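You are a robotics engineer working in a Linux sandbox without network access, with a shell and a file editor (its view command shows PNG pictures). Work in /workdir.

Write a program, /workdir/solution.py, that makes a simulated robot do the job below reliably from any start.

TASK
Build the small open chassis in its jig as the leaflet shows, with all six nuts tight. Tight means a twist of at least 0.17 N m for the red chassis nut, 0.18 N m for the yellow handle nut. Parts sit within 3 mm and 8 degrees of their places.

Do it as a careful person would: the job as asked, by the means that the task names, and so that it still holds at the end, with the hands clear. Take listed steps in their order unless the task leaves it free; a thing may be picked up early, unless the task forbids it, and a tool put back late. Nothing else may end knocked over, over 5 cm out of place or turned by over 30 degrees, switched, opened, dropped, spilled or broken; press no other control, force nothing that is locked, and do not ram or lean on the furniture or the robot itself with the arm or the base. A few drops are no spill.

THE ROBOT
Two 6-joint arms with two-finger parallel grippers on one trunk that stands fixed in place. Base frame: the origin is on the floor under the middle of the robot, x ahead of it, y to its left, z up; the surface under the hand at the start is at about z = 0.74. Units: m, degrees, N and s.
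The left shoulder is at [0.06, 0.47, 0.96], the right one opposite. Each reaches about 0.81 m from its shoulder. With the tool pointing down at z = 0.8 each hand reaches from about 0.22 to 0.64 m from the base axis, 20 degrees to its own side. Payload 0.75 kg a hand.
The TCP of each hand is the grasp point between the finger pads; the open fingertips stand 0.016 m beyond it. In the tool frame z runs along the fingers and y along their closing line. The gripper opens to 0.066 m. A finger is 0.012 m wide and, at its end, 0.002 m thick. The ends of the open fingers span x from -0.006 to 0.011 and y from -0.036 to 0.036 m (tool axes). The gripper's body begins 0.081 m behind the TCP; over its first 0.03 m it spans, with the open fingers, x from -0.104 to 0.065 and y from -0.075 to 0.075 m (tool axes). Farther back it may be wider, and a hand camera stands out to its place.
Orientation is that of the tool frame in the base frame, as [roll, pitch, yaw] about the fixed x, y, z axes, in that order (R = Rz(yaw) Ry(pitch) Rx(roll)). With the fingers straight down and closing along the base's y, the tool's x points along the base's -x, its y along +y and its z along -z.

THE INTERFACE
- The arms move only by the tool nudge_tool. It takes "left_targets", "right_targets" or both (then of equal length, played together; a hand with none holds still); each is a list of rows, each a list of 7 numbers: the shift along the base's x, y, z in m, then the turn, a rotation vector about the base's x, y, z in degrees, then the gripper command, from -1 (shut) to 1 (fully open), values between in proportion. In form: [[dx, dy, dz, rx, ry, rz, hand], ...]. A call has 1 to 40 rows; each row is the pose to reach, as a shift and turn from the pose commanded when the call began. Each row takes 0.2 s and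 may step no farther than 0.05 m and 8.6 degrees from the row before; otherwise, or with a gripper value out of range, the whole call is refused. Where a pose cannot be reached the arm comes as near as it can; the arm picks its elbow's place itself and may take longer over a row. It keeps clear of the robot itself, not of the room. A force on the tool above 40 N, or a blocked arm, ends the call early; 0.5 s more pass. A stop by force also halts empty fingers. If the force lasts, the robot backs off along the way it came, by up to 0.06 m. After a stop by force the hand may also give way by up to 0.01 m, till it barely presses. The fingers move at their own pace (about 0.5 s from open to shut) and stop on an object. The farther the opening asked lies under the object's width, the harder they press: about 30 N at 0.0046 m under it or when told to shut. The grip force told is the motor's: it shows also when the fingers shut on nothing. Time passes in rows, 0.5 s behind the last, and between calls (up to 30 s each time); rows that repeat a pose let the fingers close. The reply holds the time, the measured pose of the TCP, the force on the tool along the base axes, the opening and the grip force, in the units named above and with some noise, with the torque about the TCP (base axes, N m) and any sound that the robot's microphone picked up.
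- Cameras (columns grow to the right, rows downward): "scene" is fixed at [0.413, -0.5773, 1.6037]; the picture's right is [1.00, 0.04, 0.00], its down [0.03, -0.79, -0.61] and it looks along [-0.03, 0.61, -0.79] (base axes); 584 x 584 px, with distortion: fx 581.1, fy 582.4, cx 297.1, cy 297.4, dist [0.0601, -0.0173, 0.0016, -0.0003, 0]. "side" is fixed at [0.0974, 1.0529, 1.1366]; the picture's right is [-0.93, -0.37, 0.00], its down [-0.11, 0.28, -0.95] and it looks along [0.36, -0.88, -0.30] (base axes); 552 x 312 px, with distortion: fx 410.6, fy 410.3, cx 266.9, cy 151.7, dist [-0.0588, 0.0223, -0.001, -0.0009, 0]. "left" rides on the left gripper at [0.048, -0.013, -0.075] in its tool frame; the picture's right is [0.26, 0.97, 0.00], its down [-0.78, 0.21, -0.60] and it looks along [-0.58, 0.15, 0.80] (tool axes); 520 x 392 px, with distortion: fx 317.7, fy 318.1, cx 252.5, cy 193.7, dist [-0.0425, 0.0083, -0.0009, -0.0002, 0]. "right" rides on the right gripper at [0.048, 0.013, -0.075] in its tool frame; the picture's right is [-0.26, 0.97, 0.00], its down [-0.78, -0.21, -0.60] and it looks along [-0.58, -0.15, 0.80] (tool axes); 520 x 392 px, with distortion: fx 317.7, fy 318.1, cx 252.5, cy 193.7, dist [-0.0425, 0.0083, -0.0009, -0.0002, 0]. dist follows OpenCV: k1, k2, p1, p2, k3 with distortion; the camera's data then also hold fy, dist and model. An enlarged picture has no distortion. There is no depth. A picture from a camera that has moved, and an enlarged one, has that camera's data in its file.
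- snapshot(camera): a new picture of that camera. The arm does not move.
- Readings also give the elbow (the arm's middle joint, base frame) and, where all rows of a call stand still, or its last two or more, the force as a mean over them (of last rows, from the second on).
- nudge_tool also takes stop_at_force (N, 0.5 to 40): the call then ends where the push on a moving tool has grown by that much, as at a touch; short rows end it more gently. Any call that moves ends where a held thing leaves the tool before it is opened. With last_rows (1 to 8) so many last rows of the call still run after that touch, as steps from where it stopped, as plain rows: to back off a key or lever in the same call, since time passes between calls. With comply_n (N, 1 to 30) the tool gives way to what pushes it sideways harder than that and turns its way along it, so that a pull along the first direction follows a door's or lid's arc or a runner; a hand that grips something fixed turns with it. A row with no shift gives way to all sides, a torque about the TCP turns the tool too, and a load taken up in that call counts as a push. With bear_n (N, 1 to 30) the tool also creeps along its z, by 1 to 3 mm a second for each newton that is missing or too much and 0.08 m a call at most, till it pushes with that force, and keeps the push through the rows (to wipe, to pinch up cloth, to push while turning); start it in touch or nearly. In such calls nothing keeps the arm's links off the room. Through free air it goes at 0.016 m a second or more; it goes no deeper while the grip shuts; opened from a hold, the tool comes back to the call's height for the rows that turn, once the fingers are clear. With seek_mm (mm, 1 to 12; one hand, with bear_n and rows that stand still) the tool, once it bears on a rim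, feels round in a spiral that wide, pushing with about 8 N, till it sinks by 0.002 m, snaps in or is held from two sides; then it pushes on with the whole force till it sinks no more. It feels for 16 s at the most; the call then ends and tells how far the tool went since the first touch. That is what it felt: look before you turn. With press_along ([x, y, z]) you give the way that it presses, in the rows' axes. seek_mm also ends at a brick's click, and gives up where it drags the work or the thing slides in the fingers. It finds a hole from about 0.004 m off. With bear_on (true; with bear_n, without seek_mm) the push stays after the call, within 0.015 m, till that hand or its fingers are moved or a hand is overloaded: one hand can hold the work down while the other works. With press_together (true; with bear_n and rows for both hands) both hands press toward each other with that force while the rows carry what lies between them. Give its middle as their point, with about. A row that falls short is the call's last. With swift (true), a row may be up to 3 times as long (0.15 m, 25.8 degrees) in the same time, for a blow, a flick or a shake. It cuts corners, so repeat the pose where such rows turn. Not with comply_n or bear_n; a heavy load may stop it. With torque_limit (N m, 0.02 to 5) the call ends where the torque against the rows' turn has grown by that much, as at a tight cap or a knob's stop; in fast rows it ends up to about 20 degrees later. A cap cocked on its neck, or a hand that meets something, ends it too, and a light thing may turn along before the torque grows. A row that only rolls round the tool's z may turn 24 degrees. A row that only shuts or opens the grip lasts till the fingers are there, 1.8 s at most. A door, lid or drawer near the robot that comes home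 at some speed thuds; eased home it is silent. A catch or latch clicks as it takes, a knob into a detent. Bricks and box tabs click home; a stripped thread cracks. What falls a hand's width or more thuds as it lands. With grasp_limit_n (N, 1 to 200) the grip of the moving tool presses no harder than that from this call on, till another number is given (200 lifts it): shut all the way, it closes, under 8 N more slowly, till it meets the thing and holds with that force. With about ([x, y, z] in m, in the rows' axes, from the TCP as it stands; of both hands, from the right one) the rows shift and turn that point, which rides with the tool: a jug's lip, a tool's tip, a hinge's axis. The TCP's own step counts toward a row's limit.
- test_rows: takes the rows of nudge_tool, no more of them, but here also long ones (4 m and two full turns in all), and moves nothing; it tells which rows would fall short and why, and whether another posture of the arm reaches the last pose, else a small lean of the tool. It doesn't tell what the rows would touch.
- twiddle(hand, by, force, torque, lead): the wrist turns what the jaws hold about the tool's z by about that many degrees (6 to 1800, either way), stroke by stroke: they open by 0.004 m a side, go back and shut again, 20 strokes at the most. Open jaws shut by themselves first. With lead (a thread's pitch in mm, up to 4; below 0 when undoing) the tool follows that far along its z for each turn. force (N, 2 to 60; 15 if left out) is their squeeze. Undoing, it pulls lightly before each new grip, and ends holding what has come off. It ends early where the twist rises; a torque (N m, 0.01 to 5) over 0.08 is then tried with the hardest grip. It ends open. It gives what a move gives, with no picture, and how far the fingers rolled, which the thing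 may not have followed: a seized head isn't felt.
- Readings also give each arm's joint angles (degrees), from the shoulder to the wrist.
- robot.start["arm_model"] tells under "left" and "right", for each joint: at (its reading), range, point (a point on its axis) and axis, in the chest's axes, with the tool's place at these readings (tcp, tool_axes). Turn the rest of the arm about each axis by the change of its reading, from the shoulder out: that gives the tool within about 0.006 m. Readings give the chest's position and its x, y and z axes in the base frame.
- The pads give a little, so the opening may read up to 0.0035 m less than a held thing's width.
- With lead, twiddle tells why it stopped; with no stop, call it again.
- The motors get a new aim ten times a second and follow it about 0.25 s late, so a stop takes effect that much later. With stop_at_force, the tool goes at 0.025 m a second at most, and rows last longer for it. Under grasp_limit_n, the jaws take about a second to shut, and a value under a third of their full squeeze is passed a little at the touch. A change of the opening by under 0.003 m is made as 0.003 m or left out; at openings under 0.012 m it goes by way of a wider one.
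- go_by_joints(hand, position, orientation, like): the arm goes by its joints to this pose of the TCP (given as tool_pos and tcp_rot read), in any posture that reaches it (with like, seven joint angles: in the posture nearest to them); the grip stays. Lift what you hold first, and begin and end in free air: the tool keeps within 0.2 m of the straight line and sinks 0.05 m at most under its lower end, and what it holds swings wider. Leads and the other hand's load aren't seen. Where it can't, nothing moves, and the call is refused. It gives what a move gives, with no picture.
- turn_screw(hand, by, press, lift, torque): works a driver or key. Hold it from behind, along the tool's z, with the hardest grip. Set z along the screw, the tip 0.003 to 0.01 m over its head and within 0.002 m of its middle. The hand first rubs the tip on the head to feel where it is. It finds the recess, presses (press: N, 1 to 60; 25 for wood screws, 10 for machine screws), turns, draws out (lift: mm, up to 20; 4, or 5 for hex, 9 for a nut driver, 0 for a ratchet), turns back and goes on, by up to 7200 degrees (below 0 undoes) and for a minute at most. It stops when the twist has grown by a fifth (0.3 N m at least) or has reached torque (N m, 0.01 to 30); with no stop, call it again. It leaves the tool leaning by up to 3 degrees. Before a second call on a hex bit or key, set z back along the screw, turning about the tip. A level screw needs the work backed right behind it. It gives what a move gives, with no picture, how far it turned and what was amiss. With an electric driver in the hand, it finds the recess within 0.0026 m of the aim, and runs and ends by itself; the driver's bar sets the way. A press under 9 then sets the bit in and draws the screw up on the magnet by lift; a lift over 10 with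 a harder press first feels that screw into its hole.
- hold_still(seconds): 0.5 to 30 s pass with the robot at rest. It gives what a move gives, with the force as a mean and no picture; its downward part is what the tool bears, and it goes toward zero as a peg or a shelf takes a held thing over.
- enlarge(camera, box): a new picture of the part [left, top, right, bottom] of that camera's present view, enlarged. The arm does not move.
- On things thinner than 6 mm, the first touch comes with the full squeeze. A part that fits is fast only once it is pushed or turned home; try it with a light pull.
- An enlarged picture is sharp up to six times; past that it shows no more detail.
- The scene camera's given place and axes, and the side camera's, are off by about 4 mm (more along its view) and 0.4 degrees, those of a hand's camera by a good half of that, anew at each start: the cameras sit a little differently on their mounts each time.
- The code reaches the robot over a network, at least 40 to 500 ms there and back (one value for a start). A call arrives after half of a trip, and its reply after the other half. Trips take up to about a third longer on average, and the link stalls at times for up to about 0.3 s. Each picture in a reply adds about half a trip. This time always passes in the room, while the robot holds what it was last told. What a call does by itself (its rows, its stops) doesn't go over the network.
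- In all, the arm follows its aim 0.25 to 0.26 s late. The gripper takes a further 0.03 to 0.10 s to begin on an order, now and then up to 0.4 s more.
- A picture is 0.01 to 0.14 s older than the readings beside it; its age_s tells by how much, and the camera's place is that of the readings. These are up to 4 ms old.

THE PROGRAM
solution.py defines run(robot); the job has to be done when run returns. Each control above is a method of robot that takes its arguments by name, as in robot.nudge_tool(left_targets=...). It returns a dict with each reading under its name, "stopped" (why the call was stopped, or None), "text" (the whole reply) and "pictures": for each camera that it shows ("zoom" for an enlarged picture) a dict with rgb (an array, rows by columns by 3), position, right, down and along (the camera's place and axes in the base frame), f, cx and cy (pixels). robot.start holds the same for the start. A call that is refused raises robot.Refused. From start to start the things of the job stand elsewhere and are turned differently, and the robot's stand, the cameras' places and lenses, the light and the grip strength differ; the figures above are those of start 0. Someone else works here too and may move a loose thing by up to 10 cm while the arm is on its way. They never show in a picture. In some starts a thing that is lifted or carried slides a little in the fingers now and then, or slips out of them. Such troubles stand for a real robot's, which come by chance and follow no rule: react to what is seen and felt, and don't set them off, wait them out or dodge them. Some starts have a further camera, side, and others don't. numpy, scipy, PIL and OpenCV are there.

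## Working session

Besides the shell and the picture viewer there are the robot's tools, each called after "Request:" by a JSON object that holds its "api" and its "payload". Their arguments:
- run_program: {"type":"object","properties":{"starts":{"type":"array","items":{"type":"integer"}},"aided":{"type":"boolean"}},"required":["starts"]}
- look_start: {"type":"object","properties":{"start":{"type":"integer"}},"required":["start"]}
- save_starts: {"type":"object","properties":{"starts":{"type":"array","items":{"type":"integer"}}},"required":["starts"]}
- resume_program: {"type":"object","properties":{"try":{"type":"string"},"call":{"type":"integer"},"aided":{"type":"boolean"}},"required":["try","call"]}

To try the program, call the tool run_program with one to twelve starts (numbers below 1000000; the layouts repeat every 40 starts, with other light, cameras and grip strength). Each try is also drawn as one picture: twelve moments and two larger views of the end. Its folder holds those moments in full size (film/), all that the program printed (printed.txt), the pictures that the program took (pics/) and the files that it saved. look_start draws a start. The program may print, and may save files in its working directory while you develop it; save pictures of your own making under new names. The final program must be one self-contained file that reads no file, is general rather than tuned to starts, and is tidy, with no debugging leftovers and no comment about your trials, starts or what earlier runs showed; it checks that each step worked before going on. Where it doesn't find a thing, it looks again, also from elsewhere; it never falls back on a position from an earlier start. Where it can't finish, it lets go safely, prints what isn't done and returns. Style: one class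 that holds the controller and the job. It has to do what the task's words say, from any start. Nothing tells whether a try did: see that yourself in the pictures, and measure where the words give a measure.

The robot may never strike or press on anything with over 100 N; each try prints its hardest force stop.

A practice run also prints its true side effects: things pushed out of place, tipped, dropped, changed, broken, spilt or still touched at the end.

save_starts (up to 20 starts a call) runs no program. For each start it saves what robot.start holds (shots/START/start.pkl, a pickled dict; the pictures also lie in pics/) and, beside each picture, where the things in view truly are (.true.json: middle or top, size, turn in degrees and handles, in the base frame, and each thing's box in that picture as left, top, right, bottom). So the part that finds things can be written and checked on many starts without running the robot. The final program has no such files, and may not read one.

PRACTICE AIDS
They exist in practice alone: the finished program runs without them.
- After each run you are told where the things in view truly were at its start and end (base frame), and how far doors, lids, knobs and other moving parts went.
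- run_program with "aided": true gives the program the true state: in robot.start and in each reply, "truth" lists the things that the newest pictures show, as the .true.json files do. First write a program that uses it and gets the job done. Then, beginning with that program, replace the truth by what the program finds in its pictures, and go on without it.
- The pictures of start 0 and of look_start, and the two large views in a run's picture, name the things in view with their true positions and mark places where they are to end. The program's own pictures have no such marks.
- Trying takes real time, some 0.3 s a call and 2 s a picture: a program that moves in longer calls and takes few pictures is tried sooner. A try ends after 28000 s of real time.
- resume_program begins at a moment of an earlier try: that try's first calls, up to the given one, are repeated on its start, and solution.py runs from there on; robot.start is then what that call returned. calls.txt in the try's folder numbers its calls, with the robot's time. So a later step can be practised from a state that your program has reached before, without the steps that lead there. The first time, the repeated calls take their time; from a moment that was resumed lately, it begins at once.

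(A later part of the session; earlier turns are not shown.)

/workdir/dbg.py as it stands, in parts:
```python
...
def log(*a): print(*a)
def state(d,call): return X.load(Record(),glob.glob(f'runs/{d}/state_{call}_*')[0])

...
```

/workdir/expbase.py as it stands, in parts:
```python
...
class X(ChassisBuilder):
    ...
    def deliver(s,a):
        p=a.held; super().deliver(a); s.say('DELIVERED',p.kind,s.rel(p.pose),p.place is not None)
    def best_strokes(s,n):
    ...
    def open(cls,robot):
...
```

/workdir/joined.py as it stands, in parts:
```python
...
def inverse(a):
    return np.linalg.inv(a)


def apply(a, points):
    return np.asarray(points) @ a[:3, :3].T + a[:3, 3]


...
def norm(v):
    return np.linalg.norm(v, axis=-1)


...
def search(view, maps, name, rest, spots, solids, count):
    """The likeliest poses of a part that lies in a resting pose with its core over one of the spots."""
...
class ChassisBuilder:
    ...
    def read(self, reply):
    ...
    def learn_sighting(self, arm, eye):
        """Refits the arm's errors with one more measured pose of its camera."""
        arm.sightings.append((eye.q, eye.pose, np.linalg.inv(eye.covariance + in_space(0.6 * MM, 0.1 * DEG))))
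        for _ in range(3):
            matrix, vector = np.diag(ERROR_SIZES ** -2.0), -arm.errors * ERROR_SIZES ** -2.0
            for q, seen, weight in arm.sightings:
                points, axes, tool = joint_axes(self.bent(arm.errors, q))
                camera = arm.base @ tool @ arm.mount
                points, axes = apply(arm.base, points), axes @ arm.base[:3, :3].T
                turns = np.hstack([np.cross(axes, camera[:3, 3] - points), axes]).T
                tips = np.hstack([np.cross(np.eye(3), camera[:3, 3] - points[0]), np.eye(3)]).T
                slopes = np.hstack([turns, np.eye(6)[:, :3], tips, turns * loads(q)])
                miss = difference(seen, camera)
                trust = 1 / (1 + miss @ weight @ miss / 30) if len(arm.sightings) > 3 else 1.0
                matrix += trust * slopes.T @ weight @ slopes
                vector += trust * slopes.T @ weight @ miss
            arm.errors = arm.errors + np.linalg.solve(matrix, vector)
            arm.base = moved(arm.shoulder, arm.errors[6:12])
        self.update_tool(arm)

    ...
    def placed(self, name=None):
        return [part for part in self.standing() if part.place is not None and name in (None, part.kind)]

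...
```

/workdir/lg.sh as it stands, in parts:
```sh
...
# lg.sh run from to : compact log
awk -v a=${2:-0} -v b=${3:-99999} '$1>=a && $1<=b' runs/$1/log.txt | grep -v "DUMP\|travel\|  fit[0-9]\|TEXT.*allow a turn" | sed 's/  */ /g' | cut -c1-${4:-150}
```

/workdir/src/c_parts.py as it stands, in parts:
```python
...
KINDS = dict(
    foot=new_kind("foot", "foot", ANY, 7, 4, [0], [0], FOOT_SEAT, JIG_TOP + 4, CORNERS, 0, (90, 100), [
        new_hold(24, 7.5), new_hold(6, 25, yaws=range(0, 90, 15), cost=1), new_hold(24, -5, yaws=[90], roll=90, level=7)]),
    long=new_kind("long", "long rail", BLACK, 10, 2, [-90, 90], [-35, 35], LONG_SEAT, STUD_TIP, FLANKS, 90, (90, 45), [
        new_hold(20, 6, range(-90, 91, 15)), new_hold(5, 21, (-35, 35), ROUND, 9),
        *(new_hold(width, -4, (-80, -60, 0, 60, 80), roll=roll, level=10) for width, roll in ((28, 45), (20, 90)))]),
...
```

```bash
cd /workdir; cat src/f3_planning.py; sed -n 1,120p src/e_arm.py
```

```text
    # ------------------------------------------------------------ planning

    def furniture(self):
        return [new_body("stand", np.eye(4)), new_body("bench", self.jig.pose), self.jig, self.leaflet]

    def standing(self, *left_out):
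        """The parts that stand on the table or in the jig."""
        left_out = [*left_out, *(arm.held for arm in self.arms.values())]
        return [part for part in self.parts if not any(part is other for other in left_out)]

    def scene(self, *left_out):
        return obstacles(self.furniture() + self.standing(*left_out))

    def hand_bodies(self, arm, tool, gap):
        return [Record(shape=shape, pose=tool, blur=0) for shape in (draw_gripper(round(gap / MM)), CAMERA_SHAPES[arm.hand])]

    def moving_bodies(self, arm, q):
        """The arm with what it holds."""
        bodies = self.arm_bodies(arm, q)
        return bodies + ([new_body(arm.held.kind, bodies[0].pose @ arm.grasp)] if arm.held else [])

    def rough_joints(self, arm, tools):
        return joints_for(inverse(arm.base) @ tools) - arm.errors[:6]

    def reach_costs(self, arm, tools, rise):
        """The strain of reaching tool poses from above; fingers that do not close along the level add to it."""
        above = tools.copy()
        above[..., 2, 3] += rise
        q, q_above = self.rough_joints(arm, tools), self.rough_joints(arm, above)
        costs = np.maximum(strain(q), strain(q_above)) + 100 * rise * tools[..., 2, 1] ** 2
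        return np.where(np.abs(q - q_above).max(-1) < 60 * DEG, costs, np.inf)

    def new_stop(self, grasps, where, rise, play, scene, cost=0.0, place=None, part=None):
        """A spot where a part is taken or left, with the open fingers' play on each side.
        It knows the tool's pose for each grasp and each like way of turning the part there."""
        tools = where @ like_turns(grasps.name) @ grasps.poses[:, None]
        return Record(grasps=grasps, where=where, play=play, scene=scene, cost=cost, place=place, part=part, known={},
                      tools=tools, reach={hand: self.reach_costs(arm, tools, rise) for hand, arm in self.arms.items()})

    def source_stop(self, part, play):
        return self.new_stop(grasps_for(part.kind, is_toppled(part)), part.pose, 0.1, play, self.scene(part), part=part)

    def best_turn(self, stop, hand, grasp):
        """The cost and the tool pose of the best way to use a grasp at a stop, crowding counted in."""
        if (hand, grasp) not in stop.known:
            best, costs = (np.inf, None), stop.reach[hand][grasp]
            for turn in np.argsort(costs):
                if costs[turn] >= best[0]:
                    break
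                tool, gap = stop.tools[grasp, turn], stop.grasps.widths[grasp] + 2 * stop.play
                room = clearance(self.hand_bodies(self.arms[hand], tool, gap), stop.scene, 8 * MM)
                cost = costs[turn] + 0.4 * (8 * MM / room - 1) ** 1.5 if room > LEAST_ROOM else np.inf
                best = min(best, (cost, tool), key=lambda option: option[0])
            stop.known[hand, grasp] = best
        return stop.known[hand, grasp]

    def grasp_cost(self, grasps, hand, grasp, extra=0):
        """How awkward a grasp is, with an extra that stays on it; infinite if the part itself is in the gripper's way."""
        key = grasps.name, grasps.toppled, hand, grasp
        if key not in self.grasp_costs:
            hands = self.hand_bodies(self.arms[hand], grasps.poses[grasp], grasps.widths[grasp] + 8 * MM)
            room = clearance(hands, obstacles([new_body(grasps.name, np.eye(4))]))
            self.grasp_costs[key] = grasps.costs[grasp] + (0 if room > 3.5 * MM else 3 if room > 0.3 * MM else np.inf)
        self.grasp_costs[key] += extra
        return self.grasp_costs[key]

    def shun(self, carry, extra):
        """Makes a grasp and those like it dearer, as they stay unless it works out."""
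        for grasp, tool in enumerate(carry.source.grasps.poses):
            if norm(difference(tool, carry.grasp) * [1, 1, 1, 0.1, 0.1, 0.1]) < 0.022:
                self.grasp_cost(carry.source.grasps, carry.arm.hand, grasp, extra)

    def best_carry(self, sources, targets, bound=np.inf):
        """The cheapest way for one hand to take a part from a source to a target, or None."""
        options, best = [], None
        for source, target, hand in itertools.product(sources, targets, HANDS):
            least = source.grasps.costs + source.reach[hand].min(1) + target.reach[hand].min(1) + source.cost + target.cost
            options += [(least[grasp], source, target, hand, grasp) for grasp in np.nonzero(least < bound)[0]]
        for least, source, target, hand, grasp in sorted(options, key=lambda option: option[0]):
            if least >= bound:
                break
            cost = self.grasp_cost(source.grasps, hand, grasp) + source.cost + target.cost
            for stop in (source, target):
                cost += self.best_turn(stop, hand, grasp)[0] if cost < bound else 0
            if cost < bound:
                bound = cost
                best = Record(cost=cost, arm=self.arms[hand], source=source, target=target, grasp=source.grasps.poses[grasp],
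                              width=source.grasps.widths[grasp], take=source.known[hand, grasp][1], tries=0)
        return best

    def place_stop(self, grasps, place, scene):
        return self.new_stop(grasps, self.jig.pose @ place, KINDS[grasps.name].depth + 0.03, RELEASE_PLAY, scene, place=place)

    def free_stops(self, part, grasps, rest=None):
        """Stops on the table, clear of everything, where a part can be put down, upright or in another resting pose.
        Half of them lie where both hands reach best, the others are spread out."""
        rest = rest or KINDS[part.kind].rests[0]
        around, scene = obstacles([self.jig, self.leaflet] + self.standing(part)), self.scene(part)
        yaws, options = np.arange(0, 360 / rest.turns, 22.5) * DEG, []
        for spot, yaw in itertools.product(level_grid(np.arange(-0.19, 0.1, 0.02), np.arange(-0.42, 0.43, 0.02)), yaws):
            body = new_body(part.kind, self.jig.pose @ pose(spot, rot_z(yaw)) @ rest.pose)
            corners = apply(inverse(self.jig.pose), box_corners(body))
            if corners[:, 0].min() > -0.215 and np.abs(corners[:, 1]).max() < 0.51:
                options.append(body)
        central = sorted(options, key=lambda body: body.pose[0, 3] + 1.5 * abs(body.pose[1, 3]))
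        spread = [options[k] for k in np.argsort(np.arange(len(options)) * 0.618034 % 1)]
        stops = []
        for bodies in (central, spread):
            rooms = ((body, clearance([body], around, 25 * MM)) for body in bodies)
            for body, room in itertools.islice((pair for pair in rooms if pair[1] > 10 * MM), 40):
                stops.append(self.new_stop(grasps, body.pose, 0.1, OPEN_PLAY, scene, 0.5 * (25 * MM / room - 1)))
        return stops

    def best_chain(self, sources, target):
        """The first carry of the cheapest way from a source to a target: direct, or by way of a rest on the table."""
        best = self.best_carry(sources, [target])
        bound = best.cost if best else np.inf
        for source in sources if bound > RELAY_COST else []:
            for stop in self.free_stops(source.part, source.grasps):
                second = self.best_carry([stop], [target], bound - RELAY_COST)
                first = second and self.best_carry([source], [stop], bound - RELAY_COST - second.cost)
                if first:
                    best, bound = first, first.cost + second.cost + RELAY_COST
        return best

    def carries(self, name):
        """Next carries for a kind of part, or None where one cannot be done: toward its places, else lifting a toppled one
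        to set it up again, else to a free spot, else taking a neighbour out of the way.
        What lies on the jig goes first, and so do the places farthest off."""
        on_jig = [part for part in self.loose(name) if self.over_jig(core_of(part))]
        parts = on_jig or self.loose(name)
        for play in (OPEN_PLAY, RELEASE_PLAY):
            sources = [self.source_stop(part, play) for part in parts if not is_toppled(part)]
            for place in sorted(self.open_places(name), key=self.remoteness, reverse=True):
                yield self.best_chain(sources, self.place_stop(grasps_for(name), place, self.scene(*on_jig)))
            for source in (self.source_stop(part, play) for part in parts if is_toppled(part)):
                yield self.best_carry([source], [source])
            for source in sources:
                yield self.best_carry([source], self.free_stops(source.part, source.grasps))
        for spot in (core_of(parts[0]), self.jig.pose[:3, 3]):
            for other in sorted(self.loose(), key=lambda other: norm(core_of(other) - spot))[:4]:
                source = self.source_stop(other, OPEN_PLAY)
                stops = [stop for stop in self.free_stops(other, source.grasps) if norm(stop.where[:3, 3] - spot) > 0.2]
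                yield self.best_carry([source], [source] if is_toppled(other) else stops)

    def plan(self, name):
        carry = next(filter(None, self.carries(name)), None)
        if carry is None:
            raise RuntimeError(f"no hand can get at a {KINDS[name].title}")
        return carry

    def remoteness(self, place):
        return min(norm(arm.base[:2, 3] - (self.jig.pose @ place)[:2, 3]) for arm in self.arms.values())

    def landing(self, arm, rests):
        """The place for the held part and its pose there: as planned if the grasp as it now is allows, else in one of the
        rests on the table, else None. The fingers are judged a little drawn back, since their tips may be flush with the
        part's underside."""
        part, carry = arm.held, arm.carry
        grasp = pose(EZ * 3.5 * MM) @ arm.grasp
        grasps = Record(name=part.kind, poses=inverse(grasp)[None], widths=[carry.width])

        def options():
            if carry.target.place is not None and carry.tries < 3:
                yield [self.place_stop(grasps, carry.target.place, self.scene())]
            if carry.target.place is None and carry.target is not carry.source:
                yield [self.new_stop(grasps, carry.target.where, 0.1, RELEASE_PLAY, self.scene())]
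            for rest in rests:
                yield self.free_stops(part, grasps, rest)
        for stops in options():
            stop = min(stops, key=lambda stop: stop.cost + self.best_turn(stop, arm.hand, 0)[0], default=None)
            if stop and stop.known[arm.hand, 0][1] is not None:
                return Record(place=stop.place, goal=stop.known[arm.hand, 0][1] @ grasp)
        return None

    def meeting(self, giver):
        """The other hand's way to take a held part from its top, high between the shoulders, or None.
        It comes with the posture in which the part is offered."""
        part, taker, best = giver.held, self.other(giver), None
        heading, scene = -np.sign(giver.base[1, 3]) * 90, self.scene()
        for height, yaw, lean, roll in itertools.product((0.26, 0.38), (-30, 0, 30), (30, 45, 60, 75, 90), (-90, 0, 90, 180)):
            turn = tool_turn((heading + yaw) * DEG, lean * DEG) @ rot_z(roll * DEG)
            tool = pose([self.jig.pose[0, 3] - 0.13, 0, TABLE + height], turn)
            q = self.joints_to(giver, tool)
            cost = strain(q) + strain(self.joints_to(giver, tool @ STAND_OFF)) + height
            if cost < 3 and clearance(self.moving_bodies(giver, q), scene, 0.04) > 0.03:
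                stop = self.new_stop(grasps_for(part.kind), tool @ giver.grasp, 0, OPEN_PLAY,
                                     obstacles(self.furniture() + self.arm_bodies(giver, q)), cost / 2, part=part)
                stop.reach[giver.hand] += np.inf
                stop.reach[taker.hand] += self.reach_costs(taker, stop.tools @ STAND_OFF, 0)
                stop.posture = q
                carry = self.best_carry([stop], [stop], best.cost if best else np.inf)
                if carry and clearance(self.arm_bodies(taker, self.joints_to(taker, carry.take))[2:], stop.scene, 0.04) > 0.03:
                    best = carry
        return best

# ---------------------------------------------------------------- the arms (shoulder at the origin, six joints)

UPPER_ARM, KINK, FOREARM, WRIST = np.hypot(0.3, 0.06), np.arctan2(0.3, 0.06), 0.3, 0.2
TOOL_AXES = rot_y(90 * DEG)
LOWEST = np.array([-170, -95, 16, -150, 12, -168]) * DEG
HIGHEST = np.array([170, 69, 170, 150, 121, 168]) * DEG
FOLDED = np.array([0, -35, 120, 0, 80, 0]) * DEG
FULL_GAP, FINGERTIP, PAD = 66 * MM, np.array([3, 0, 16]) * MM, np.array([3, 0, 13]) * MM


def links(q):
    """Frames of the upper arm, the forearm and the tool; the first two run along their x."""
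    upper = rot_z(q[0]) @ rot_y(q[1] - KINK)
    fore = rot_z(q[0]) @ rot_y(q[1] + q[2] - 90 * DEG)
    hand = fore @ rot_x(q[3]) @ rot_y(q[4]) @ rot_x(q[5])
    elbow = upper[:, 0] * UPPER_ARM
    return pose(rotation=upper), pose(elbow, fore), pose(elbow + fore[:, 0] * FOREARM + hand[:, 0] * WRIST, hand @ TOOL_AXES)


def forward(q):
    return links(q)[2]


def joints_for(tool):
    """Joint angles for one tool pose or a stack of them; too far off, the arm is stretched toward it."""
    wrist = tool[..., :3, 3] - WRIST * tool[..., :3, 2]
    swing, span = np.arctan2(wrist[..., 1], wrist[..., 0]), norm(wrist)
    rise = np.arcsin(wrist[..., 2] / span)
    rise = rise + np.arccos(np.clip((UPPER_ARM ** 2 + span ** 2 - FOREARM ** 2) / (2 * UPPER_ARM * span), -1, 1))
    bend = np.pi - np.arccos(np.clip((UPPER_ARM ** 2 + FOREARM ** 2 - span ** 2) / (2 * UPPER_ARM * FOREARM), -1, 1))
    fore = Rotation.from_euler("ZY", np.stack([swing, bend - rise], -1).reshape(-1, 2)).as_matrix()
    m = np.swapaxes(fore.reshape(tool[..., :3, :3].shape), -1, -2) @ tool[..., :3, :3] @ TOOL_AXES.T
    return np.stack([swing, KINK - rise, bend + 90 * DEG - KINK, np.arctan2(m[..., 1, 0], -m[..., 2, 0]),
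                     np.arccos(np.clip(m[..., 0, 0], -1, 1)), np.arctan2(m[..., 0, 1], m[..., 0, 2])], -1)


def leeway(q):
    """How far the joints stay from their limits."""
    return np.minimum(q - LOWEST, HIGHEST - q).min(-1)


def joint_axes(q):
    """A point on each joint's axis, the axes, and the tool's pose."""
    upper, fore, tool = links(q)
    wrist = tool[:3, 3] - WRIST * tool[:3, 2]
    points = np.array([0 * EZ, 0 * EZ, fore[:3, 3], wrist, wrist, wrist])
    pitch = fore[:3, :3] @ rot_x(q[3])[:, 1]
    return points, np.array([EZ, upper[:3, 1], upper[:3, 1], fore[:3, 0], pitch, tool[:3, 2]]), tool


def jacobian(q):
    points, axes, tool = joint_axes(q)
    return np.hstack([np.cross(axes, tool[:3, 3] - points), axes]).T


def loads(q):
    """The turning load of the arm's weight on each joint, as weight times lever in rough units."""
    points, axes, tool = joint_axes(q)
    masses = ((points[2], 0.45, 2), (points[3], 1.0, 3), (apply(tool, [-0.02, 0, -0.11]), 1.2, 6))
    return sum(weight * (np.cross(spot - points, -EZ) * axes).sum(1) * (np.arange(6) < count) for spot, weight, count in masses)


SAG = np.array([0, 1.0, 0.6, 5.0, 2.0, 5.0]) * DEG
FRICTION = np.array([0.14, 0.2, 0.19, 0.1, 0.13, 0.15]) * DEG
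SLACK = np.array([0.05, 0.03, 0.05, 0.12, 0.08, 0.15]) * DEG
LOAD_FRICTION = np.array([0, 0.5, 0.45, 0.1, 0.5, 0.2])


def trailing(q, way):
    """By how much the soft joints come to rest beside their aim after moving the given way."""
    sag = SAG * loads(q)
    return sag - way * (FRICTION + LOAD_FRICTION * np.abs(sag))


def grip_for(gap):
    return float(np.clip(2 * gap / FULL_GAP - 1, -1, 1))


def tool_turn(yaw, lean=0.0):
    """Fingers down and closing square to the yaw, their tips leant toward it."""
    return rot_z(yaw) @ rot_y(-lean) @ np.diag([-1.0, 1.0, -1.0])


def backed(tool, distance):
    """A tool pose drawn up and back in the fingers' plane, so that its camera still sees where they were."""
    return pose(tool[:3, 3] + distance * (0.45 * (EZ - tool[2, 1] * tool[:3, 1]) - 0.55 * tool[:3, 2]), tool[:3, :3])


@functools.lru_cache(maxsize=None)
def draw_gripper(gap):
    """The gripper in its tool frame, at a gap in mm."""
    shape = new_shape()
    for k in (-1, 1):
        def section(x0, x1, y0, y1, z):
            return (x0, x1, *sorted((k * (gap / 2 + y0), k * (gap / 2 + y1))), z)
        add_wedge(shape, section(-2, 8, 0.08, 1.7, 16), section(-18.6, 17.1, 4.7, 22.1, -30))
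        add_wedge(shape, section(-18.6, 17.1, 4.7, 22.1, -30), section(-30, 26, 6, 26, -52), edges=False)
        add_wedge(shape, section(-30, 26, 6, 26, -52), section(-30, 26, 0, 26, -74), edges=False)
    add_solid(shape, rectangle(-25, 25, -77, 77), -100, -76)
    add_solid(shape, rectangle(-112, -25, -30, 30), -140, -90)
    add_solid(shape, rectangle(-35, 35, -40, 40), -215, -100)
    return finish(shape, 15 * MM)


def draw_camera(side):
    shape = new_shape()
    add_solid(shape, rectangle(25, 65, side * 12 - 15, side * 12 + 15), -100, -69)
    return finish(shape, 15 * MM)


def draw_link(length, radius):
    shape = new_shape()
    add_solid(shape, ring(0, 0, radius, 8), -0.5 * radius, length / MM + 0.5 * radius, pose(rotation=TOOL_AXES))
    return finish(shape, 30 * MM)


CAMERA_SHAPES = dict(left=draw_camera(-1), right=draw_camera(1))
LINK_SHAPES = draw_link(UPPER_ARM, 60), draw_link(FOREARM, 50)
```

```bash
cd /workdir; cat r5.py; sed -n 1,58p src/c_parts.py; cat > r7.py <<'E'
import sys,glob,pickle,re
from dbg import *
for d in sorted(glob.glob('runs/%s_*'%sys.argv[1])):
    L=open(d+'/log.txt').read().split('\n')
    out=[]
    def at(pat,k=0):
        c=[int(l.split()[0]) for l in L if re.search(pat,l)]
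        return c[k] if len(c)>k else None
    def span(s,kind):
        P=s.placed(kind)
        if len(P)<2: return None
        pg=[apply(inverse(s.jig.pose)@p.pose,KINDS[kind].pegs) for p in P]
        pg=[p[np.argsort(p[:,1])] for p in pg]
        return np.round(norm(pg[0]-pg[1])*1e3-(120 if kind=='long' else 180),1)
    for pat,kinds in (('PLAN cross',['long']),('PLAN red',['long','cross']),('PLAN carrier',['long']),('PLAN upright',['long']),('PLAN handle',['cross']),('PLAN yellow',['cross'])):
        c=at(pat)
        try:
            s=state(d[5:],c); out+=[f'{pat[5:8]}:'+''.join(str(span(s,k)) for k in kinds)]
        except Exception as e: out+=['-']
    def cnt(kind):
        r=[];n=0
        for l in L:
            if 'measured '+kind in l: n+=1
            if 'DELIVERED '+kind in l:
                if 'True' in l: r.append(n)
                n=0
        return r
    print(d[5:],*out,cnt('carrier'),cnt('handle'))
E
OMP_NUM_THREADS=1 python3 r7.py 032; OMP_NUM_THREADS=1 python3 r7.py 027;  OMP_NUM_THREADS=1 python3 r7.py 026
```

```text
from dbg import *
for d in sorted(glob.glob(f'runs/{sys.argv[1]}_start*'),key=lambda d:int(d.split('start')[1])):
    fs=sorted(glob.glob(d+'/state_*'),key=lambda f:int(f.split('_')[-3]))
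    worst={}
    for f in fs:
        s=X.load(Record(),f)
        for p in s.placed():
            o=(p.pose-s.jig.pose@p.place)[:2,3]*1e3
            if norm(o)>norm(worst.get(p.kind,(np.zeros(2),))[0]): worst[p.kind]=(o,f.split('_')[-3])
    print(d[9:],' '.join(f"{k[:2]}{f1(o)}@{c}" for k,(o,c) in worst.items() if norm(o)>1.3))
# ---------------------------------------------------------------- the kit (mm; a part's origin is under its middle)

JIG_TOP, FOOT_TOP, STUD_TOP, RAIL, PEG_TOP, POST_TOP, UPRIGHT, COLLAR = 7.4, 14.3, 67.0, 20.0, 29.7, 102.8, 60.0, 4.0


def draw_jig():
    shape = new_shape()
    add_rounded_block(shape, 90, 125, 0, JIG_TOP, 8, 1, WOOD)
    for x, y in itertools.product((-60, 60), (-90, 90)):
        add_prism(shape, rectangle(x - 16.4, x + 16.4, y - 16.4, y + 16.4), JIG_TOP, JIG_TOP + 5, solid=False,
                  rim=(0.5, 0.7), uprights=0.5)
        add_solid(shape, rectangle(x - 16.4, x + 16.4, y - 16.4, y + 16.4), 0, JIG_TOP + 4.4)
    for y in (-114, 114):
        add_mark(shape, ring(0, y, 4.5, 24), JIG_TOP + 0.5, paint=ANY)
    return finish(shape)


def draw_foot():
    shape = new_shape()
    add_rounded_block(shape, 12, 12, 2.8, FOOT_TOP, 2, 1.3, ANY, foot=1.0)
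    add_rounded_block(shape, 12, 12, 0, 2.8, 2, 0.01, BLACK)
    add_stud(shape, 0, 2.97, FOOT_TOP, STUD_TOP, 0.9)
    return finish(shape)


def draw_rail(half):
    shape = new_shape()
    add_prism(shape, rectangle(20 - half, half - 20, -10, 10), 0, RAIL, BLACK, skip=(1, 3), rim=(0.3, 0.7))
    for k in (-1, 1):
        add_prism(shape, rectangle(*sorted((k * (half - 20), k * half)), -10, 10), 0, RAIL, rim=(0.5, 1))
        add_hole(shape, k * (half - 10), 3.3, 0, RAIL)
    return shape


def draw_long_rail():
    shape = draw_rail(100)
    for x in (-35, 35):
        add_stud(shape, x, 2.35, RAIL, PEG_TOP, 0.8)
    return finish(shape)


def draw_cross_rail():
    shape = draw_rail(70)
    add_stud(shape, 0, 2.4, RAIL, POST_TOP, 0.8)
    for k in (-1, 1):
        add_prism(shape, rectangle(*sorted((k * 10.3, k * 13)), -9.4, 9.4), RAIL, 26.5, rim=(0.3, 0.3), uprights=0.3)
    return finish(shape)


def draw_upright():
    shape = new_shape()
    turns = [rot_z(k * 90 * DEG) for k in range(4)]
    quarter = np.array([[10, -9], [10, -3.5], [2.8, -1], [2.8, 1], [10, 3.5], [10, 9]])
    add_prism(shape, np.vstack([quarter @ turn[:2, :2].T for turn in turns]), 0, UPRIGHT, solid=False, rim=(0.3, 1.5),
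              uprights=0.3)
    for turn in turns:
        add_solid(shape, [[1, 2.8], [2.8, 1], [10, 3.5], [10, 9], [9, 10], [3.5, 10]], 0, UPRIGHT, pose(rotation=turn))
    add_solid(shape, rectangle(-4, 4, -4, 4), 0, UPRIGHT)
032_start15 cro:[1.4 1.6] red:[0.1 1. ][-0.1] car:[-0.9 -0.7] upr:[-0.7 -0.9] han:[-0.3] yel:[0.1] [5, 5] [5]
032_start43 cro:[1.5 0.9] red:[0.4 0.5][-0.6] car:[0.8 0.2] upr:[ 0.1 -0. ] han:[-0.1] yel:[-0.2] [6, 5] [5]
032_start46 cro:[0.5 0.3] red:[ 0.2 -0.1][0.6] car:[2.5 1.4] upr:[0.1 0.2] han:[-0.4] yel:[-0.3] [5, 5] [5]
032_start50 cro:[-1.7 -1.2] red:[-1.8 -1. ][-0.1] car:[-1.9 -1.2] upr:[-1.3 -1.1] han:[-1.2] yel:[0.7] [13, 6] [5]
032_start56 cro:[-1.2 -1.4] red:[-1.3 -0.7][-1.2] car:[-0.6 -0.4] upr:[-0.3  0.2] han:[-0.8] yel:[0.2] [5, 5] [9]
032_start81 cro:[0.  0.4] red:[0.  0.2][-2.] car:[3.  1.5] upr:[0.4 0.1] han:[1.4] yel:[0.2] [5, 5] [5]
032_start84 cro:[0.6 0.9] red:[0.7 0.9][-0.3] car:[-0.4 -0.4] upr:[0.  0.1] han:[-0.6] yel:[0.] [6, 5] [5]
032_start87 cro:[1.5 1.3] red:[1.6 1.5][0.2] car:[-0.6 -0.4] upr:[0.1 0.3] han:[0.2] yel:[0.1] [5, 5] [5]
032_start88 cro:[2.3 2.1] red:[1.9 1.5][-1.5] car:[1.  0.5] upr:[0.8 0.6] han:[0.2] yel:[0.6] [5, 5] [5]
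032_start89 cro:[2.5 2.9] red:[1.7 1.6][0.4] car:[3.8 2.9] upr:[0.9 0.8] han:[-1.1] yel:[0.1] [6, 5] [8]
032_start91 cro:[0.4 0.8] red:[0.1 0.2][-0.9] car:[0.5 0.1] upr:[1.1 0.7] han:[0.5] yel:[-0.4] [9, 6] [5]
032_start93 cro:[-0.9 -0.5] red:[-0.8 -0.4][-1.] car:[-0.3 -0.2] upr:[-0.3 -0.4] han:[-1.8] yel:[-0.9] [5, 5] [5]
027_start0 cro:[-0.1 -0.2] red:[-0.3 -0.1][-0.8] car:[-0.1 -0. ] upr:[-0.1 -0.2] han:[-1.1] yel:[-0.] [6, 5] [5]
027_start12 cro:[0.2 0.7] red:[-0.4  0.6][1.] car:[-0.6 -0.2] upr:[-1.  -0.4] han:[-1.8] yel:[-1.1] [5, 5] [10]
027_start15 cro:[-0.   0.2] red:[0.7 0.5][0.6] - - - - [] []
027_start19 cro:[-1.4 -1.5] red:[-1.8 -1.2][-0.9] car:[-0.4 -0.2] upr:[-0.7 -0.3] han:[-1.3] yel:[-0.8] [5, 5] [6]
027_start2 cro:[-0.5 -0.4] red:[-0.8 -1.2][0.8] car:[-0.7 -0.6] upr:[-0.7  0.5] han:[-0.9] yel:[-0.4] [6, 12] [7]
027_start43 cro:[2.7 2.5] red:[1.2 1.1][0.6] - - - - [] []
027_start46 cro:[0.7 0.5] red:[0.4 0.2][-0.7] - - - - [] []
027_start5 cro:[0.2 0.7] red:[0.5 0.7][-1.8] car:[1.1 1.6] upr:[1.2 1.6] han:[0.2] yel:[0.5] [5, 5] [5]
027_start50 cro:[1.2 2. ] red:[0.5 0.7][-0.] car:[-0.8 -0.6] upr:[-0.7 -0.3] han:[-1.] - [5, 9] []
027_start54 cro:[-1.2 -1.8] red:[-1.6 -1.3][1.1] car:[ 0.1 -0.4] upr:[-0.5 -0.8] han:[0.6] yel:[2.7] [5, 5] [6]
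027_start56 cro:[0.6 1. ] red:[0.1 1. ][-0.4] - - - - [] []
027_start58 cro:[-1.2 -1.4] red:[-2.4 -1.8][2.9] car:[-0.3  0.2] upr:[-0.7 -0.1] han:[-0.5] yel:[0.2] [16, 5] [19]
026_start0 cro:[-0.2 -0. ] red:[-0.8 -0.4][1.2] car:[-0.5 -0.4] - - - [9] []
026_start1 cro:[1.2 0.6] red:[ 0.6 -0.2][-0.9] car:[ 0.7 -0.2] upr:[ 0.4 -0.3] han:[-0.2] yel:[-0.4] [13, 5] [11]
026_start12 cro:[2.4 2.4] red:[1.8 2. ][1.6] - - - - [] []
026_start13 cro:[0.5 0.8] red:[-0.1  0.1][-0.8] car:[-0.6 -1. ] upr:[-0.4 -1. ] han:[0.1] yel:[0.7] [5, 12] [5]
026_start15 cro:[1.  1.3] red:[0.7 1.4][-0.4] - - - - [] []
026_start17 cro:[ 0.  -0.1] red:[0.8 0.3][0.7] car:[-1.2 -0.6] upr:[-1.5 -0.3] han:[-0.3] yel:[-1.] [5, 5] [5]
026_start19 cro:[-1.7 -1.5] red:[-1.5 -0.8][-0.8] car:[-0.2 -0.7] upr:[-0.5 -0.8] han:[-0.3] yel:[0.5] [5, 6] [10]
026_start2 cro:[-1.5 -1. ] red:[-1.7 -1.8][1.] - - - - [] []
026_start4 cro:[1.3 1.2] red:[3.  1.8][-1.4] car:[2.9 1.8] upr:[1.2 1.1] han:[-0.3] yel:[0.2] [5, 5] [6]
026_start5 cro:[-0.1  0.1] red:[0.4 0.1][-1.6] car:[-1.1 -0. ] - - - [] []
026_start7 cro:[-0.2  0.5] red:[-0.7 -0.5][-0.1] car:[-0.1  1.5] upr:[-0.5 -0.8] han:[1.8] yel:[1.1] [6, 5] [5]
026_start9 cro:[0.7 0.7] red:[-0.2  0. ][-0.5] car:[-0.2  0.1] upr:[-0.2  0.4] han:[-1.] yel:[-0.2] [5, 5] [5]
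```

```bash
cd /workdir; cat src/f1_motion.py src/f5_nuts.py
```

```text
# ---------------------------------------------------------------- the job

TABLE, CRUISE, STAND_OFF = 0.74, 0.125, pose(-EZ * 0.06)
OPEN_PLAY, RELEASE_PLAY, LEAST_ROOM, RELAY_COST = 6 * MM, 3 * MM, 1.5 * MM, 3.0
FOUND, MATCHED, ENTERED, SEATED = 0.55, 0.42, 1.6 * MM, 2.3 * MM
PROBES = [np.zeros(3)] * 2 + [rot_z(angle * DEG) @ EX * MM for angle in (270, 150, 30, 210, 330, 90)]
NUT_GRIP, NUT_RUN, PITCH, FLAT = 10.5 * MM, 8 * MM, 1 * MM, 45 * DEG
RUNNING_GRIP, BEARING, FELT_TWIST, AMPLE_TWIST = 12, np.eye(6)[1] * 0.55 * DEG, 0.12, 0.28
ERROR_SIZES = np.r_[[0.05] * 6, [8 * MM] * 3, [0.4 * DEG] * 3, [0.5 * DEG] * 3, [3 * DEG] * 3]


class ChassisBuilder:
    """Holds what is known of arms, cameras and parts, and does the leaflet's steps with it.
    A step that does not work out raises RuntimeError; the builder then takes stock and goes on."""

    def __init__(self, robot):
        self.robot = robot
        self.lenses = {name: Record(f=picture["f"], centre=np.array([picture["cx"], picture["cy"]]), rgb=picture["rgb"])
                       for name, picture in robot.start["pictures"].items()}
        self.eyes = {name: Record(pose=camera_pose(picture), doubt=in_space(5 * MM, 0.45 * DEG))
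                     for name, picture in robot.start["pictures"].items() if name not in HANDS}
        self.arms = {hand: self.new_arm(hand, robot.start) for hand in HANDS}
        self.jig, self.leaflet, self.parts, self.grasp_costs = None, None, [], {}
        self.prepared, self.upset, self.focus = False, False, None
        self.read(robot.start)

    @staticmethod
    def new_arm(hand, start):
        model = start["arm_model"][hand]
        chest = pose(start["chest position"], np.array(start["chest axes"]).T)
        tool = chest @ pose(model["tcp"], Rotation.from_matrix(np.array(model["tool_axes"]).T).as_matrix())
        shoulder = pose(apply(chest, model["point"][1]))
        signs = np.array([-1, 1, 1, -1, 1, -1]) if model["axis"][0][2] < 0 else np.ones(6)
        mount = inverse(tool) @ camera_pose(start["pictures"][hand])
        return Record(hand=hand, shoulder=shoulder, base=shoulder, signs=signs, given_mount=mount, mount=mount,
                      errors=np.zeros(len(ERROR_SIZES)), sightings=[], aim=None, commanded=None, sure=False,
                      way=np.ones(6), extra=np.zeros((6, 2)), grip=1.0, held=None, grasp=None, carry=None, parking=None)

    # ------------------------------------------------------------ readings and where the tools truly are

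    def call(self, name, **arguments):
        reply = getattr(self.robot, name)(**arguments)
        self.read(reply)
        if reply["stopped"]:
            for arm in self.arms.values():
                arm.sure = False
            raise RuntimeError(reply["stopped"])
        for arm in self.arms.values():
            if arm.held and not self.holds(arm):
                raise RuntimeError(f"the {KINDS[arm.held.kind].title} has left the {arm.hand} hand")
        return reply

    @staticmethod
    def holds(arm):
        return arm.gap > 0.5 * arm.carry.width - 1.5 * MM

    def read(self, reply):
        for hand, arm in self.arms.items():
            turn = Rotation.from_euler("xyz", reply[hand + "_tcp_rot"], degrees=True).as_matrix()
            told = inverse(arm.shoulder) @ pose(reply[hand + "_tool_pos"], turn)
            q = np.delete(reply[hand + "_joint angles"], 2) * DEG * arm.signs
            weights = np.r_[[DEG / MM] * 3, [1] * 3]
            arm.q = q + np.linalg.lstsq(np.vstack([jacobian(q) * weights[:, None], np.eye(6)]),
                                        np.r_[difference(told, forward(q)) * weights, np.zeros(6)], rcond=None)[0]
            arm.gap, arm.squeeze = reply[hand + "_finger_gap"], reply[hand + "_finger_force"]
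            arm.force, arm.torque = np.array(reply[hand + "_force"]), np.array(reply[hand + "_wrist_torque"])
            self.update_tool(arm)

    def update_tool(self, arm):
        arm.tool = self.tool_at(arm, arm.q)
        if arm.held:
            arm.held.pose = arm.tool @ arm.grasp

    @staticmethod
    def bent(errors, q):
        """The true joint angles behind their readings: each is set off, and gives under the arm's weight."""
        return q + errors[:6] + errors[12:] * loads(q)

    def tool_at(self, arm, q):
        return arm.base @ forward(self.bent(arm.errors, q))

    def joints_to(self, arm, tool):
        """The joint readings at which the tool truly has this pose."""
        true = joints_for(inverse(arm.base) @ tool)
        q = true - arm.errors[:6]
        return q - arm.errors[12:] * loads(q)

    def learn_sighting(self, arm, eye):
        """Refits the arm's errors with one more measured pose of its camera."""
        arm.sightings.append((eye.q, eye.pose, np.linalg.inv(eye.covariance + in_space(0.6 * MM, 0.1 * DEG))))
        for _ in range(3):
            matrix, vector = np.diag(ERROR_SIZES ** -2.0), -arm.errors * ERROR_SIZES ** -2.0
            for q, seen, weight in arm.sightings:
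                points, axes, tool = joint_axes(self.bent(arm.errors, q))
                camera = arm.base @ tool @ arm.mount
                points, axes = apply(arm.base, points), axes @ arm.base[:3, :3].T
                turns = np.hstack([np.cross(axes, camera[:3, 3] - points), axes]).T
                tips = np.hstack([np.cross(np.eye(3), camera[:3, 3] - points[0]), np.eye(3)]).T
                slopes = np.hstack([turns, np.eye(6)[:, :3], tips, turns * loads(q)])
                miss = difference(seen, camera)
                trust = 1 / (1 + miss @ weight @ miss / 30) if len(arm.sightings) > 3 else 1.0
                matrix += trust * slopes.T @ weight @ slopes
                vector += trust * slopes.T @ weight @ miss
            arm.errors = arm.errors + np.linalg.solve(matrix, vector)
            arm.base = moved(arm.shoulder, arm.errors[6:12])
        self.update_tool(arm)

    # ------------------------------------------------------------ moving

    @staticmethod
    def resting_aim(arm):
        return arm.q - trailing(arm.q, 0) - arm.extra.mean(1)

    def take_aim(self, arm):
        """Rows count from the commanded pose, which a move by joints to where the arm stands makes known."""
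        aim = self.resting_aim(arm)
        tool = arm.shoulder @ forward(aim)
        self.call("go_by_joints", hand=arm.hand, position=tool[:3, 3].tolist(),
                  orientation=Rotation.from_matrix(tool[:3, :3]).as_euler("xyz", degrees=True).tolist(),
                  like=np.insert(aim * arm.signs / DEG, 2, 0).tolist())
        arm.aim, arm.commanded, arm.sure = aim, forward(aim), True

    def aims_for(self, arm, path, still):
        """Motor aims that drag the joints along a path in spite of their sag and friction, and rest the still ones."""
        aims, aim, reached, way = [], arm.aim, arm.q, arm.way
        for q in path:
            moving = (np.abs(q - reached) > np.where((q - reached) * way > 0, 0.005, 0.02) * DEG) & ~still
            way = np.where(moving, np.sign(q - reached), way)
            reached = np.where(moving, q, reached)
            dragged = q - trailing(q, way) - arm.extra[np.arange(6), (way > 0) * 1]
            aim = np.where(still, self.resting_aim(arm), np.where(moving, dragged, aim))
            aims.append(aim)
        arm.way = way
        return aims

    def play(self, arm, aims, **options):
        """Gives the motors these aims, a row each. Rows count to 0.1 mm only, which must not add up from call to call."""
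        for first in range(0, len(aims), 40):
            shifts = [difference(forward(aim), arm.commanded) for aim in aims[first:first + 40]]
            rows = np.array([np.r_[shift[:3].round(4), (shift[3:] / DEG).round(2), arm.grip] for shift in shifts])
            arm.aim, arm.sure = aims[first + len(rows) - 1], False
            arm.commanded = moved(arm.commanded, np.r_[rows[-1, :3], rows[-1, 3:6] * DEG])
            reply = self.call("nudge_tool", **{arm.hand + "_targets": rows.tolist()}, **options)
            arm.sure = "out of reach" not in reply["text"]

    def follow(self, arm, path, slack=1.0, learn=0.0, swift=False):
        """Plays a path of joint readings, a row each.
        A joint whose way is within the slack stays at rest, which is more exact than moving it."""
        if not arm.sure:
            self.take_aim(arm)
        still = np.abs(np.array(path) - arm.q).max(0) <= slack * SLACK
        aims, before = [], arm.aim
        for aim in self.aims_for(arm, path, still):
            size = difference(forward(aim), forward(before))
            rows = max(norm(size[:3]) / 0.044, norm(size[3:]) / (7.8 * DEG), leg_lengths([before, aim])[0] / 0.08)
            count = int(rows / (3 if swift else 1)) + 1
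            aims += [before + (aim - before) * k / count for k in range(1, count + 1)]
            before = aim
        self.play(arm, aims, swift=swift)
        arm.extra[np.arange(6), (arm.way > 0) * 1] += learn * np.clip(arm.q - path[-1], -DEG, DEG) * ~still
        arm.extra = np.clip(arm.extra, -0.5 * DEG, 0.5 * DEG)

    def line(self, arm, tools, step, start=None):
        """Joint readings along straight legs through tool poses, in steps that ease off at the end."""
        tools = [arm.tool if start is None else start, *tools]
        lengths = [max(norm(d[:3]), 0.3 * norm(d[3:]), 1e-6) for d in map(difference, tools[1:], tools)]
        ends, path = np.r_[0, np.cumsum(lengths)], []
        for distance in paced(ends[-1], step):
            leg = min(np.searchsorted(ends, distance), len(lengths)) - 1
            path.append(self.joints_to(arm, between(tools[leg], tools[leg + 1], (distance - ends[leg]) / lengths[leg])))
        return path

    def move(self, arm, *tools, step=0.02):
        self.follow(arm, self.line(arm, tools, step))

    def close_in(self, arm, tool, tolerance):
        """Moves to a tool pose nearby, and again while it misses."""
        for _ in range(4):
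            if norm((arm.tool - tool)[:3, 3]) > tolerance:
                self.move(arm, tool, step=8 * MM)
        self.expect(arm, tool, tolerance + 3 * MM)

    def slopes(self, arm, point):
        """How each joint shifts and turns a point that rides with the tool."""
        points, axes, _ = joint_axes(self.bent(arm.errors, arm.q))
        points, axes = apply(arm.base, points), axes @ arm.base[:3, :3].T
        return np.hstack([np.cross(axes, point - points), axes]).T

    def settle(self, arm, frame, goal, lever, tolerance, hover=5 * MM):
        """Steers as few joints as it can till a dip of the shoulder alone would bring a frame of the tool to its goal.
        Every move misses by about half a millimetre, so it tries till one is good, and keeps the elbow from straightening."""
        weights = np.array([1, 1, 1, 0.012 + 0.15 * lever, 0.012 + 0.15 * lever, 0.01 + lever, 0.003])
        elbow = max(self.joints_to(arm, goal @ inverse(frame))[2], 36 * DEG)
        for count in range(24):
            self.expect(arm, raised(goal, hover) @ inverse(frame), 0.03)
            now, worth = arm.tool @ frame, tolerance * (1 + max(count - 10, 0) / 8)
            slopes = np.vstack([self.slopes(arm, now[:3, 3]), np.eye(6)[2]]) * weights[:, None]
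            miss, options = np.r_[difference(goal, now), elbow - arm.q[2]] * weights, []
            for chosen in itertools.product((0, 1), repeat=5):
                change = np.linalg.lstsq(slopes * np.insert(chosen, 1, 1), miss, rcond=None)[0] * np.insert(chosen, 1, 1)
                options.append((norm(slopes @ change - miss) ** 2 + np.dot(chosen, [1, 2, 1, 1, 1]) * worth ** 2, change))
            change = min(options, key=lambda option: option[0])[1]
            change[1] += hover / slopes[2, 1]
            change[1] *= abs(change[1] * slopes[2, 1]) > 0.35 * hover
            if not change.any():
                return
            self.follow(arm, [arm.q + change * min(1, 4 * DEG / np.abs(change).max())] * 2, slack=0, learn=0.1)

    def dip(self, arm, frame, height):
        """Lowers a frame of the tool to a height with the shoulder alone."""
        now = (arm.tool @ frame)[:3, 3]
        change = np.eye(6)[1] * (height - now[2]) / self.slopes(arm, now)[2, 1]
        self.follow(arm, [arm.q + change * share for share in (0.25, 0.5, 0.7, 0.85, 1, 1)])

    def set_gap(self, arm, gap, rows=2, **options):
        """Moves only the fingers."""
        arm.grip = grip_for(gap)
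        self.call("nudge_tool", **{arm.hand + "_targets": [[0, 0, 0, 0, 0, 0, arm.grip]] * rows}, **options)

    def rise(self, arm, height):
        self.follow(arm, sweep(hoist(arm.q, height), 0.015))

    def withdraw(self, arm):
        """Takes the open fingers off what they held."""
        tool = backed(arm.tool, 0.045)
        if leeway(self.joints_to(arm, tool)) > 2 * DEG:
            self.move(arm, tool, step=0.015)
        else:
            self.rise(arm, 0.04)

    @staticmethod
    def expect(arm, tool, tolerance):
        if norm((arm.tool - tool)[:3, 3]) > tolerance:
            raise RuntimeError(f"the {arm.hand} hand is held up on its way")


    # ------------------------------------------------------------ turning nuts

    @staticmethod
    def nut_tools(centre, lean, yaws):
        """Tool poses round a nut whose underside is at the centre; an upright tool only rolls from one to the next."""
        pad = np.array([3.5 * np.sin(lean), 0, 13]) * MM
        return [pose(centre + EZ * NUT_GRIP - turn @ pad, turn) for turn in (tool_turn(yaw, lean) for yaw in yaws)]

    def best_strokes(self, nut):
        """The hand, the lean and the clockwise run of yaws for turning a nut: from one of its flats to the next if that
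        can be, then with room to spare, without raising the shoulder, and as long as can be. What has failed counts for less."""
        seat, scene, step = (self.jig.pose @ nut.place)[:3, 3], self.scene(nut), 2 * DEG
        gap, yaws, best = KINDS[nut.kind].holds[0].width + 7 * MM, -step * np.arange(180), Record(worth=10 * DEG, arm=None)
        for arm, lean in itertools.product(self.arms.values(), np.array([0, *range(10, 61, 5)]) * DEG):
            tools = self.nut_tools(seat + EZ * 3 * MM, lean, yaws)
            q = np.array([self.joints_to(arm, tool) for tool in tools])
            elbow = np.minimum(q[:, 2] - 33 * DEG, self.rough_joints(arm, np.array([backed(t, 0.035) for t in tools]))[:, 2] - 26 * DEG)
            room, change = np.minimum(leeway(q) - 2 * DEG, elbow / 3) / DEG * MM, q - np.roll(q, 1, 0)
            room[np.abs(change).max(1) > 3 * step] = 0
            for k in np.nonzero(room > 0)[0]:
                room[k] = min(room[k], clearance(self.hand_bodies(arm, tools[k], gap), scene) - 2 * MM)
            for margin, sinking in itertools.product(np.array([0, 1, 2, 3]) * MM, (True, False)):
                tight = np.nonzero(np.tile((room <= margin) | sinking & (change[:, 1] < -0.01 * DEG), 2))[0]
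                k = np.diff(tight).argmax()
                span = (tight[k + 1] - tight[k] - 2) * step
                worth = min(span, FLAT) + margin / MM * 0.8 * DEG + 0.02 * span - 0.05 * lean + 3 * DEG * sinking
                worth -= 8 * DEG * nut.tries.count((arm.hand, lean))
                if worth > best.worth:
                    best = Record(worth=worth, arm=arm, lean=lean, gap=gap, start=-step * (tight[k] + 1), span=span, sinking=sinking)
        if best.arm is None:
            raise RuntimeError(f"no hand can turn the {KINDS[nut.kind].title}")
        spare = best.span % FLAT if best.span > FLAT else 0
        best.start, best.span = best.start - spare / 2, best.span - spare
        return best

    def swing(self, strokes, centre, first, last, learn=0.0):
        """Turns the hand about a nut from one angle of the stroke to another; tells the twist felt against it.
        While the fingers grip, the shoulder bears down on the nut, lest the hand's jitter lift a foot out of its pocket."""
        arm, swift = strokes.arm, bool(strokes.lean == 0 and abs(last - first) > 2 * FLAT)
        angles = first + np.sign(last - first) * paced(abs(last - first), (21 if swift else 7.6) * DEG)
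        path = [self.joints_to(arm, tool) + BEARING * (arm.grip == -1)
                for tool in self.nut_tools(centre, strokes.lean, strokes.start - angles)]
        self.follow(arm, path + path[-1:], learn=learn, swift=swift)
        return arm.torque[2]

    def let_go(self, strokes):
        """Opens the fingers from a nut, still half bearing on it."""
        strokes.arm.grip = grip_for(strokes.gap)
        self.play(strokes.arm, [strokes.arm.aim - BEARING / 2] * 2)

    def swing_back(self, strokes, centre):
        self.let_go(strokes)
        self.swing(strokes, centre, strokes.span, 0, learn=0.2)
        self.close_in(strokes.arm, *self.nut_tools(centre, strokes.lean, [strokes.start]), 3.5 * MM)

    def line_up(self, strokes, nut, angle):
        """Measures the nut and brings the open fingers round it, at an angle of the stroke."""
        self.measure(strokes.arm, nut, self.jig.pose @ nut.place)
        self.close_in(strokes.arm, *self.nut_tools(nut.pose[:3, 3], strokes.lean, [strokes.start - angle]), 2.2 * MM)

    def nut_height(self, nut):
        return nut.pose[2, 3] - (self.jig.pose @ nut.place)[2, 3]

    def run_down(self, strokes, nut):
        """Spins a nut down its thread with a light grip till it is nearly seated or sinks no more."""
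        lead = PITCH * max(strokes.span, FLAT) / (2 * np.pi)
        for _ in range(12):
            height = self.nut_height(nut)
            count = int(min(height - 0.6 * len(nut.tries) * MM, 2 * MM) / lead)
            if count < 1:
                return
            for _ in range(count):
                self.set_gap(strokes.arm, 0, rows=1, grasp_limit_n=RUNNING_GRIP)
                self.swing(strokes, nut.pose[:3, 3], 0, strokes.span)
                if strokes.arm.gap < 0.75 * KINDS[nut.kind].holds[0].width:
                    raise RuntimeError(f"the fingers have slipped off the {KINDS[nut.kind].title}")
                nut.pose = raised(nut.pose, -0.8 * lead)
                self.swing_back(strokes, nut.pose[:3, 3])
            self.line_up(strokes, nut, 0)
            if height - self.nut_height(nut) < 0.3 * count * lead:
                return

    def pull_tight(self, strokes, nut):
        """Turns a nut on in small steps with the hardest grip, till the twist beyond the joints' friction is ample,
        or the nut forces the fingers apart, or it has held against several strokes. Tells whether it came to that."""
        arm, centre, held = strokes.arm, nut.pose[:3, 3], 0
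        steps = list(itertools.pairwise(np.linspace(0, strokes.span, int(strokes.span / (7.6 * DEG)) + 2)))
        friction = max(self.swing(strokes, centre, first, last) for first, last in steps[:6])
        self.swing(strokes, centre, steps[:6][-1][1], 0)
        for _ in range(int((self.nut_height(nut) + 0.8 * MM) / PITCH * 2 * np.pi / strokes.span) + 1):
            self.set_gap(arm, 0, rows=3, grasp_limit_n=200)
            least, most = arm.gap, 0
            for first, last in steps:
                twist = self.swing(strokes, centre, first, last) - friction
                least, most = min(least, arm.gap), max(most, twist)
                if twist > AMPLE_TWIST or (twist > FELT_TWIST and arm.gap > least + 0.6 * MM):
                    return True
                if arm.gap < 0.8 * KINDS[nut.kind].holds[0].width:
                    return False
            held += most > FELT_TWIST
            if held == 4:
                return True
            self.swing_back(strokes, centre)
        return False

    def tighten(self, nut):
        """Comes down on the nut in mid stroke, where there is most room, rehearses the stroke, and turns the nut tight."""
        strokes, seat = self.best_strokes(nut), self.jig.pose @ nut.place
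        arm, self.focus, middle = strokes.arm, seat[:3, 3], strokes.span / 2
        nut.tries = nut.tries + [(arm.hand, strokes.lean)]
        self.park(self.other(arm))
        tool = self.nut_tools(nut.pose[:3, 3], strokes.lean, [strokes.start - middle])[0]
        self.travel(arm, self.joints_to(arm, backed(tool, 0.035)), strokes.gap)
        self.line_up(strokes, nut, middle)
        for first, last in itertools.pairwise((middle, 0, strokes.span, 0)):
            self.swing(strokes, nut.pose[:3, 3], first, last, learn=0.3)
        self.line_up(strokes, nut, 0)
        self.run_down(strokes, nut)
        resisted = self.pull_tight(strokes, nut)
        self.let_go(strokes)
        self.withdraw(arm)
        self.measure(arm, nut, seat)
        nut.tight = resisted and self.nut_height(nut) < min(0.7 + 0.5 * len(nut.tries), 2.5) * MM
        if not nut.tight:
            raise RuntimeError(f"the {KINDS[nut.kind].title} has not come tight")
```

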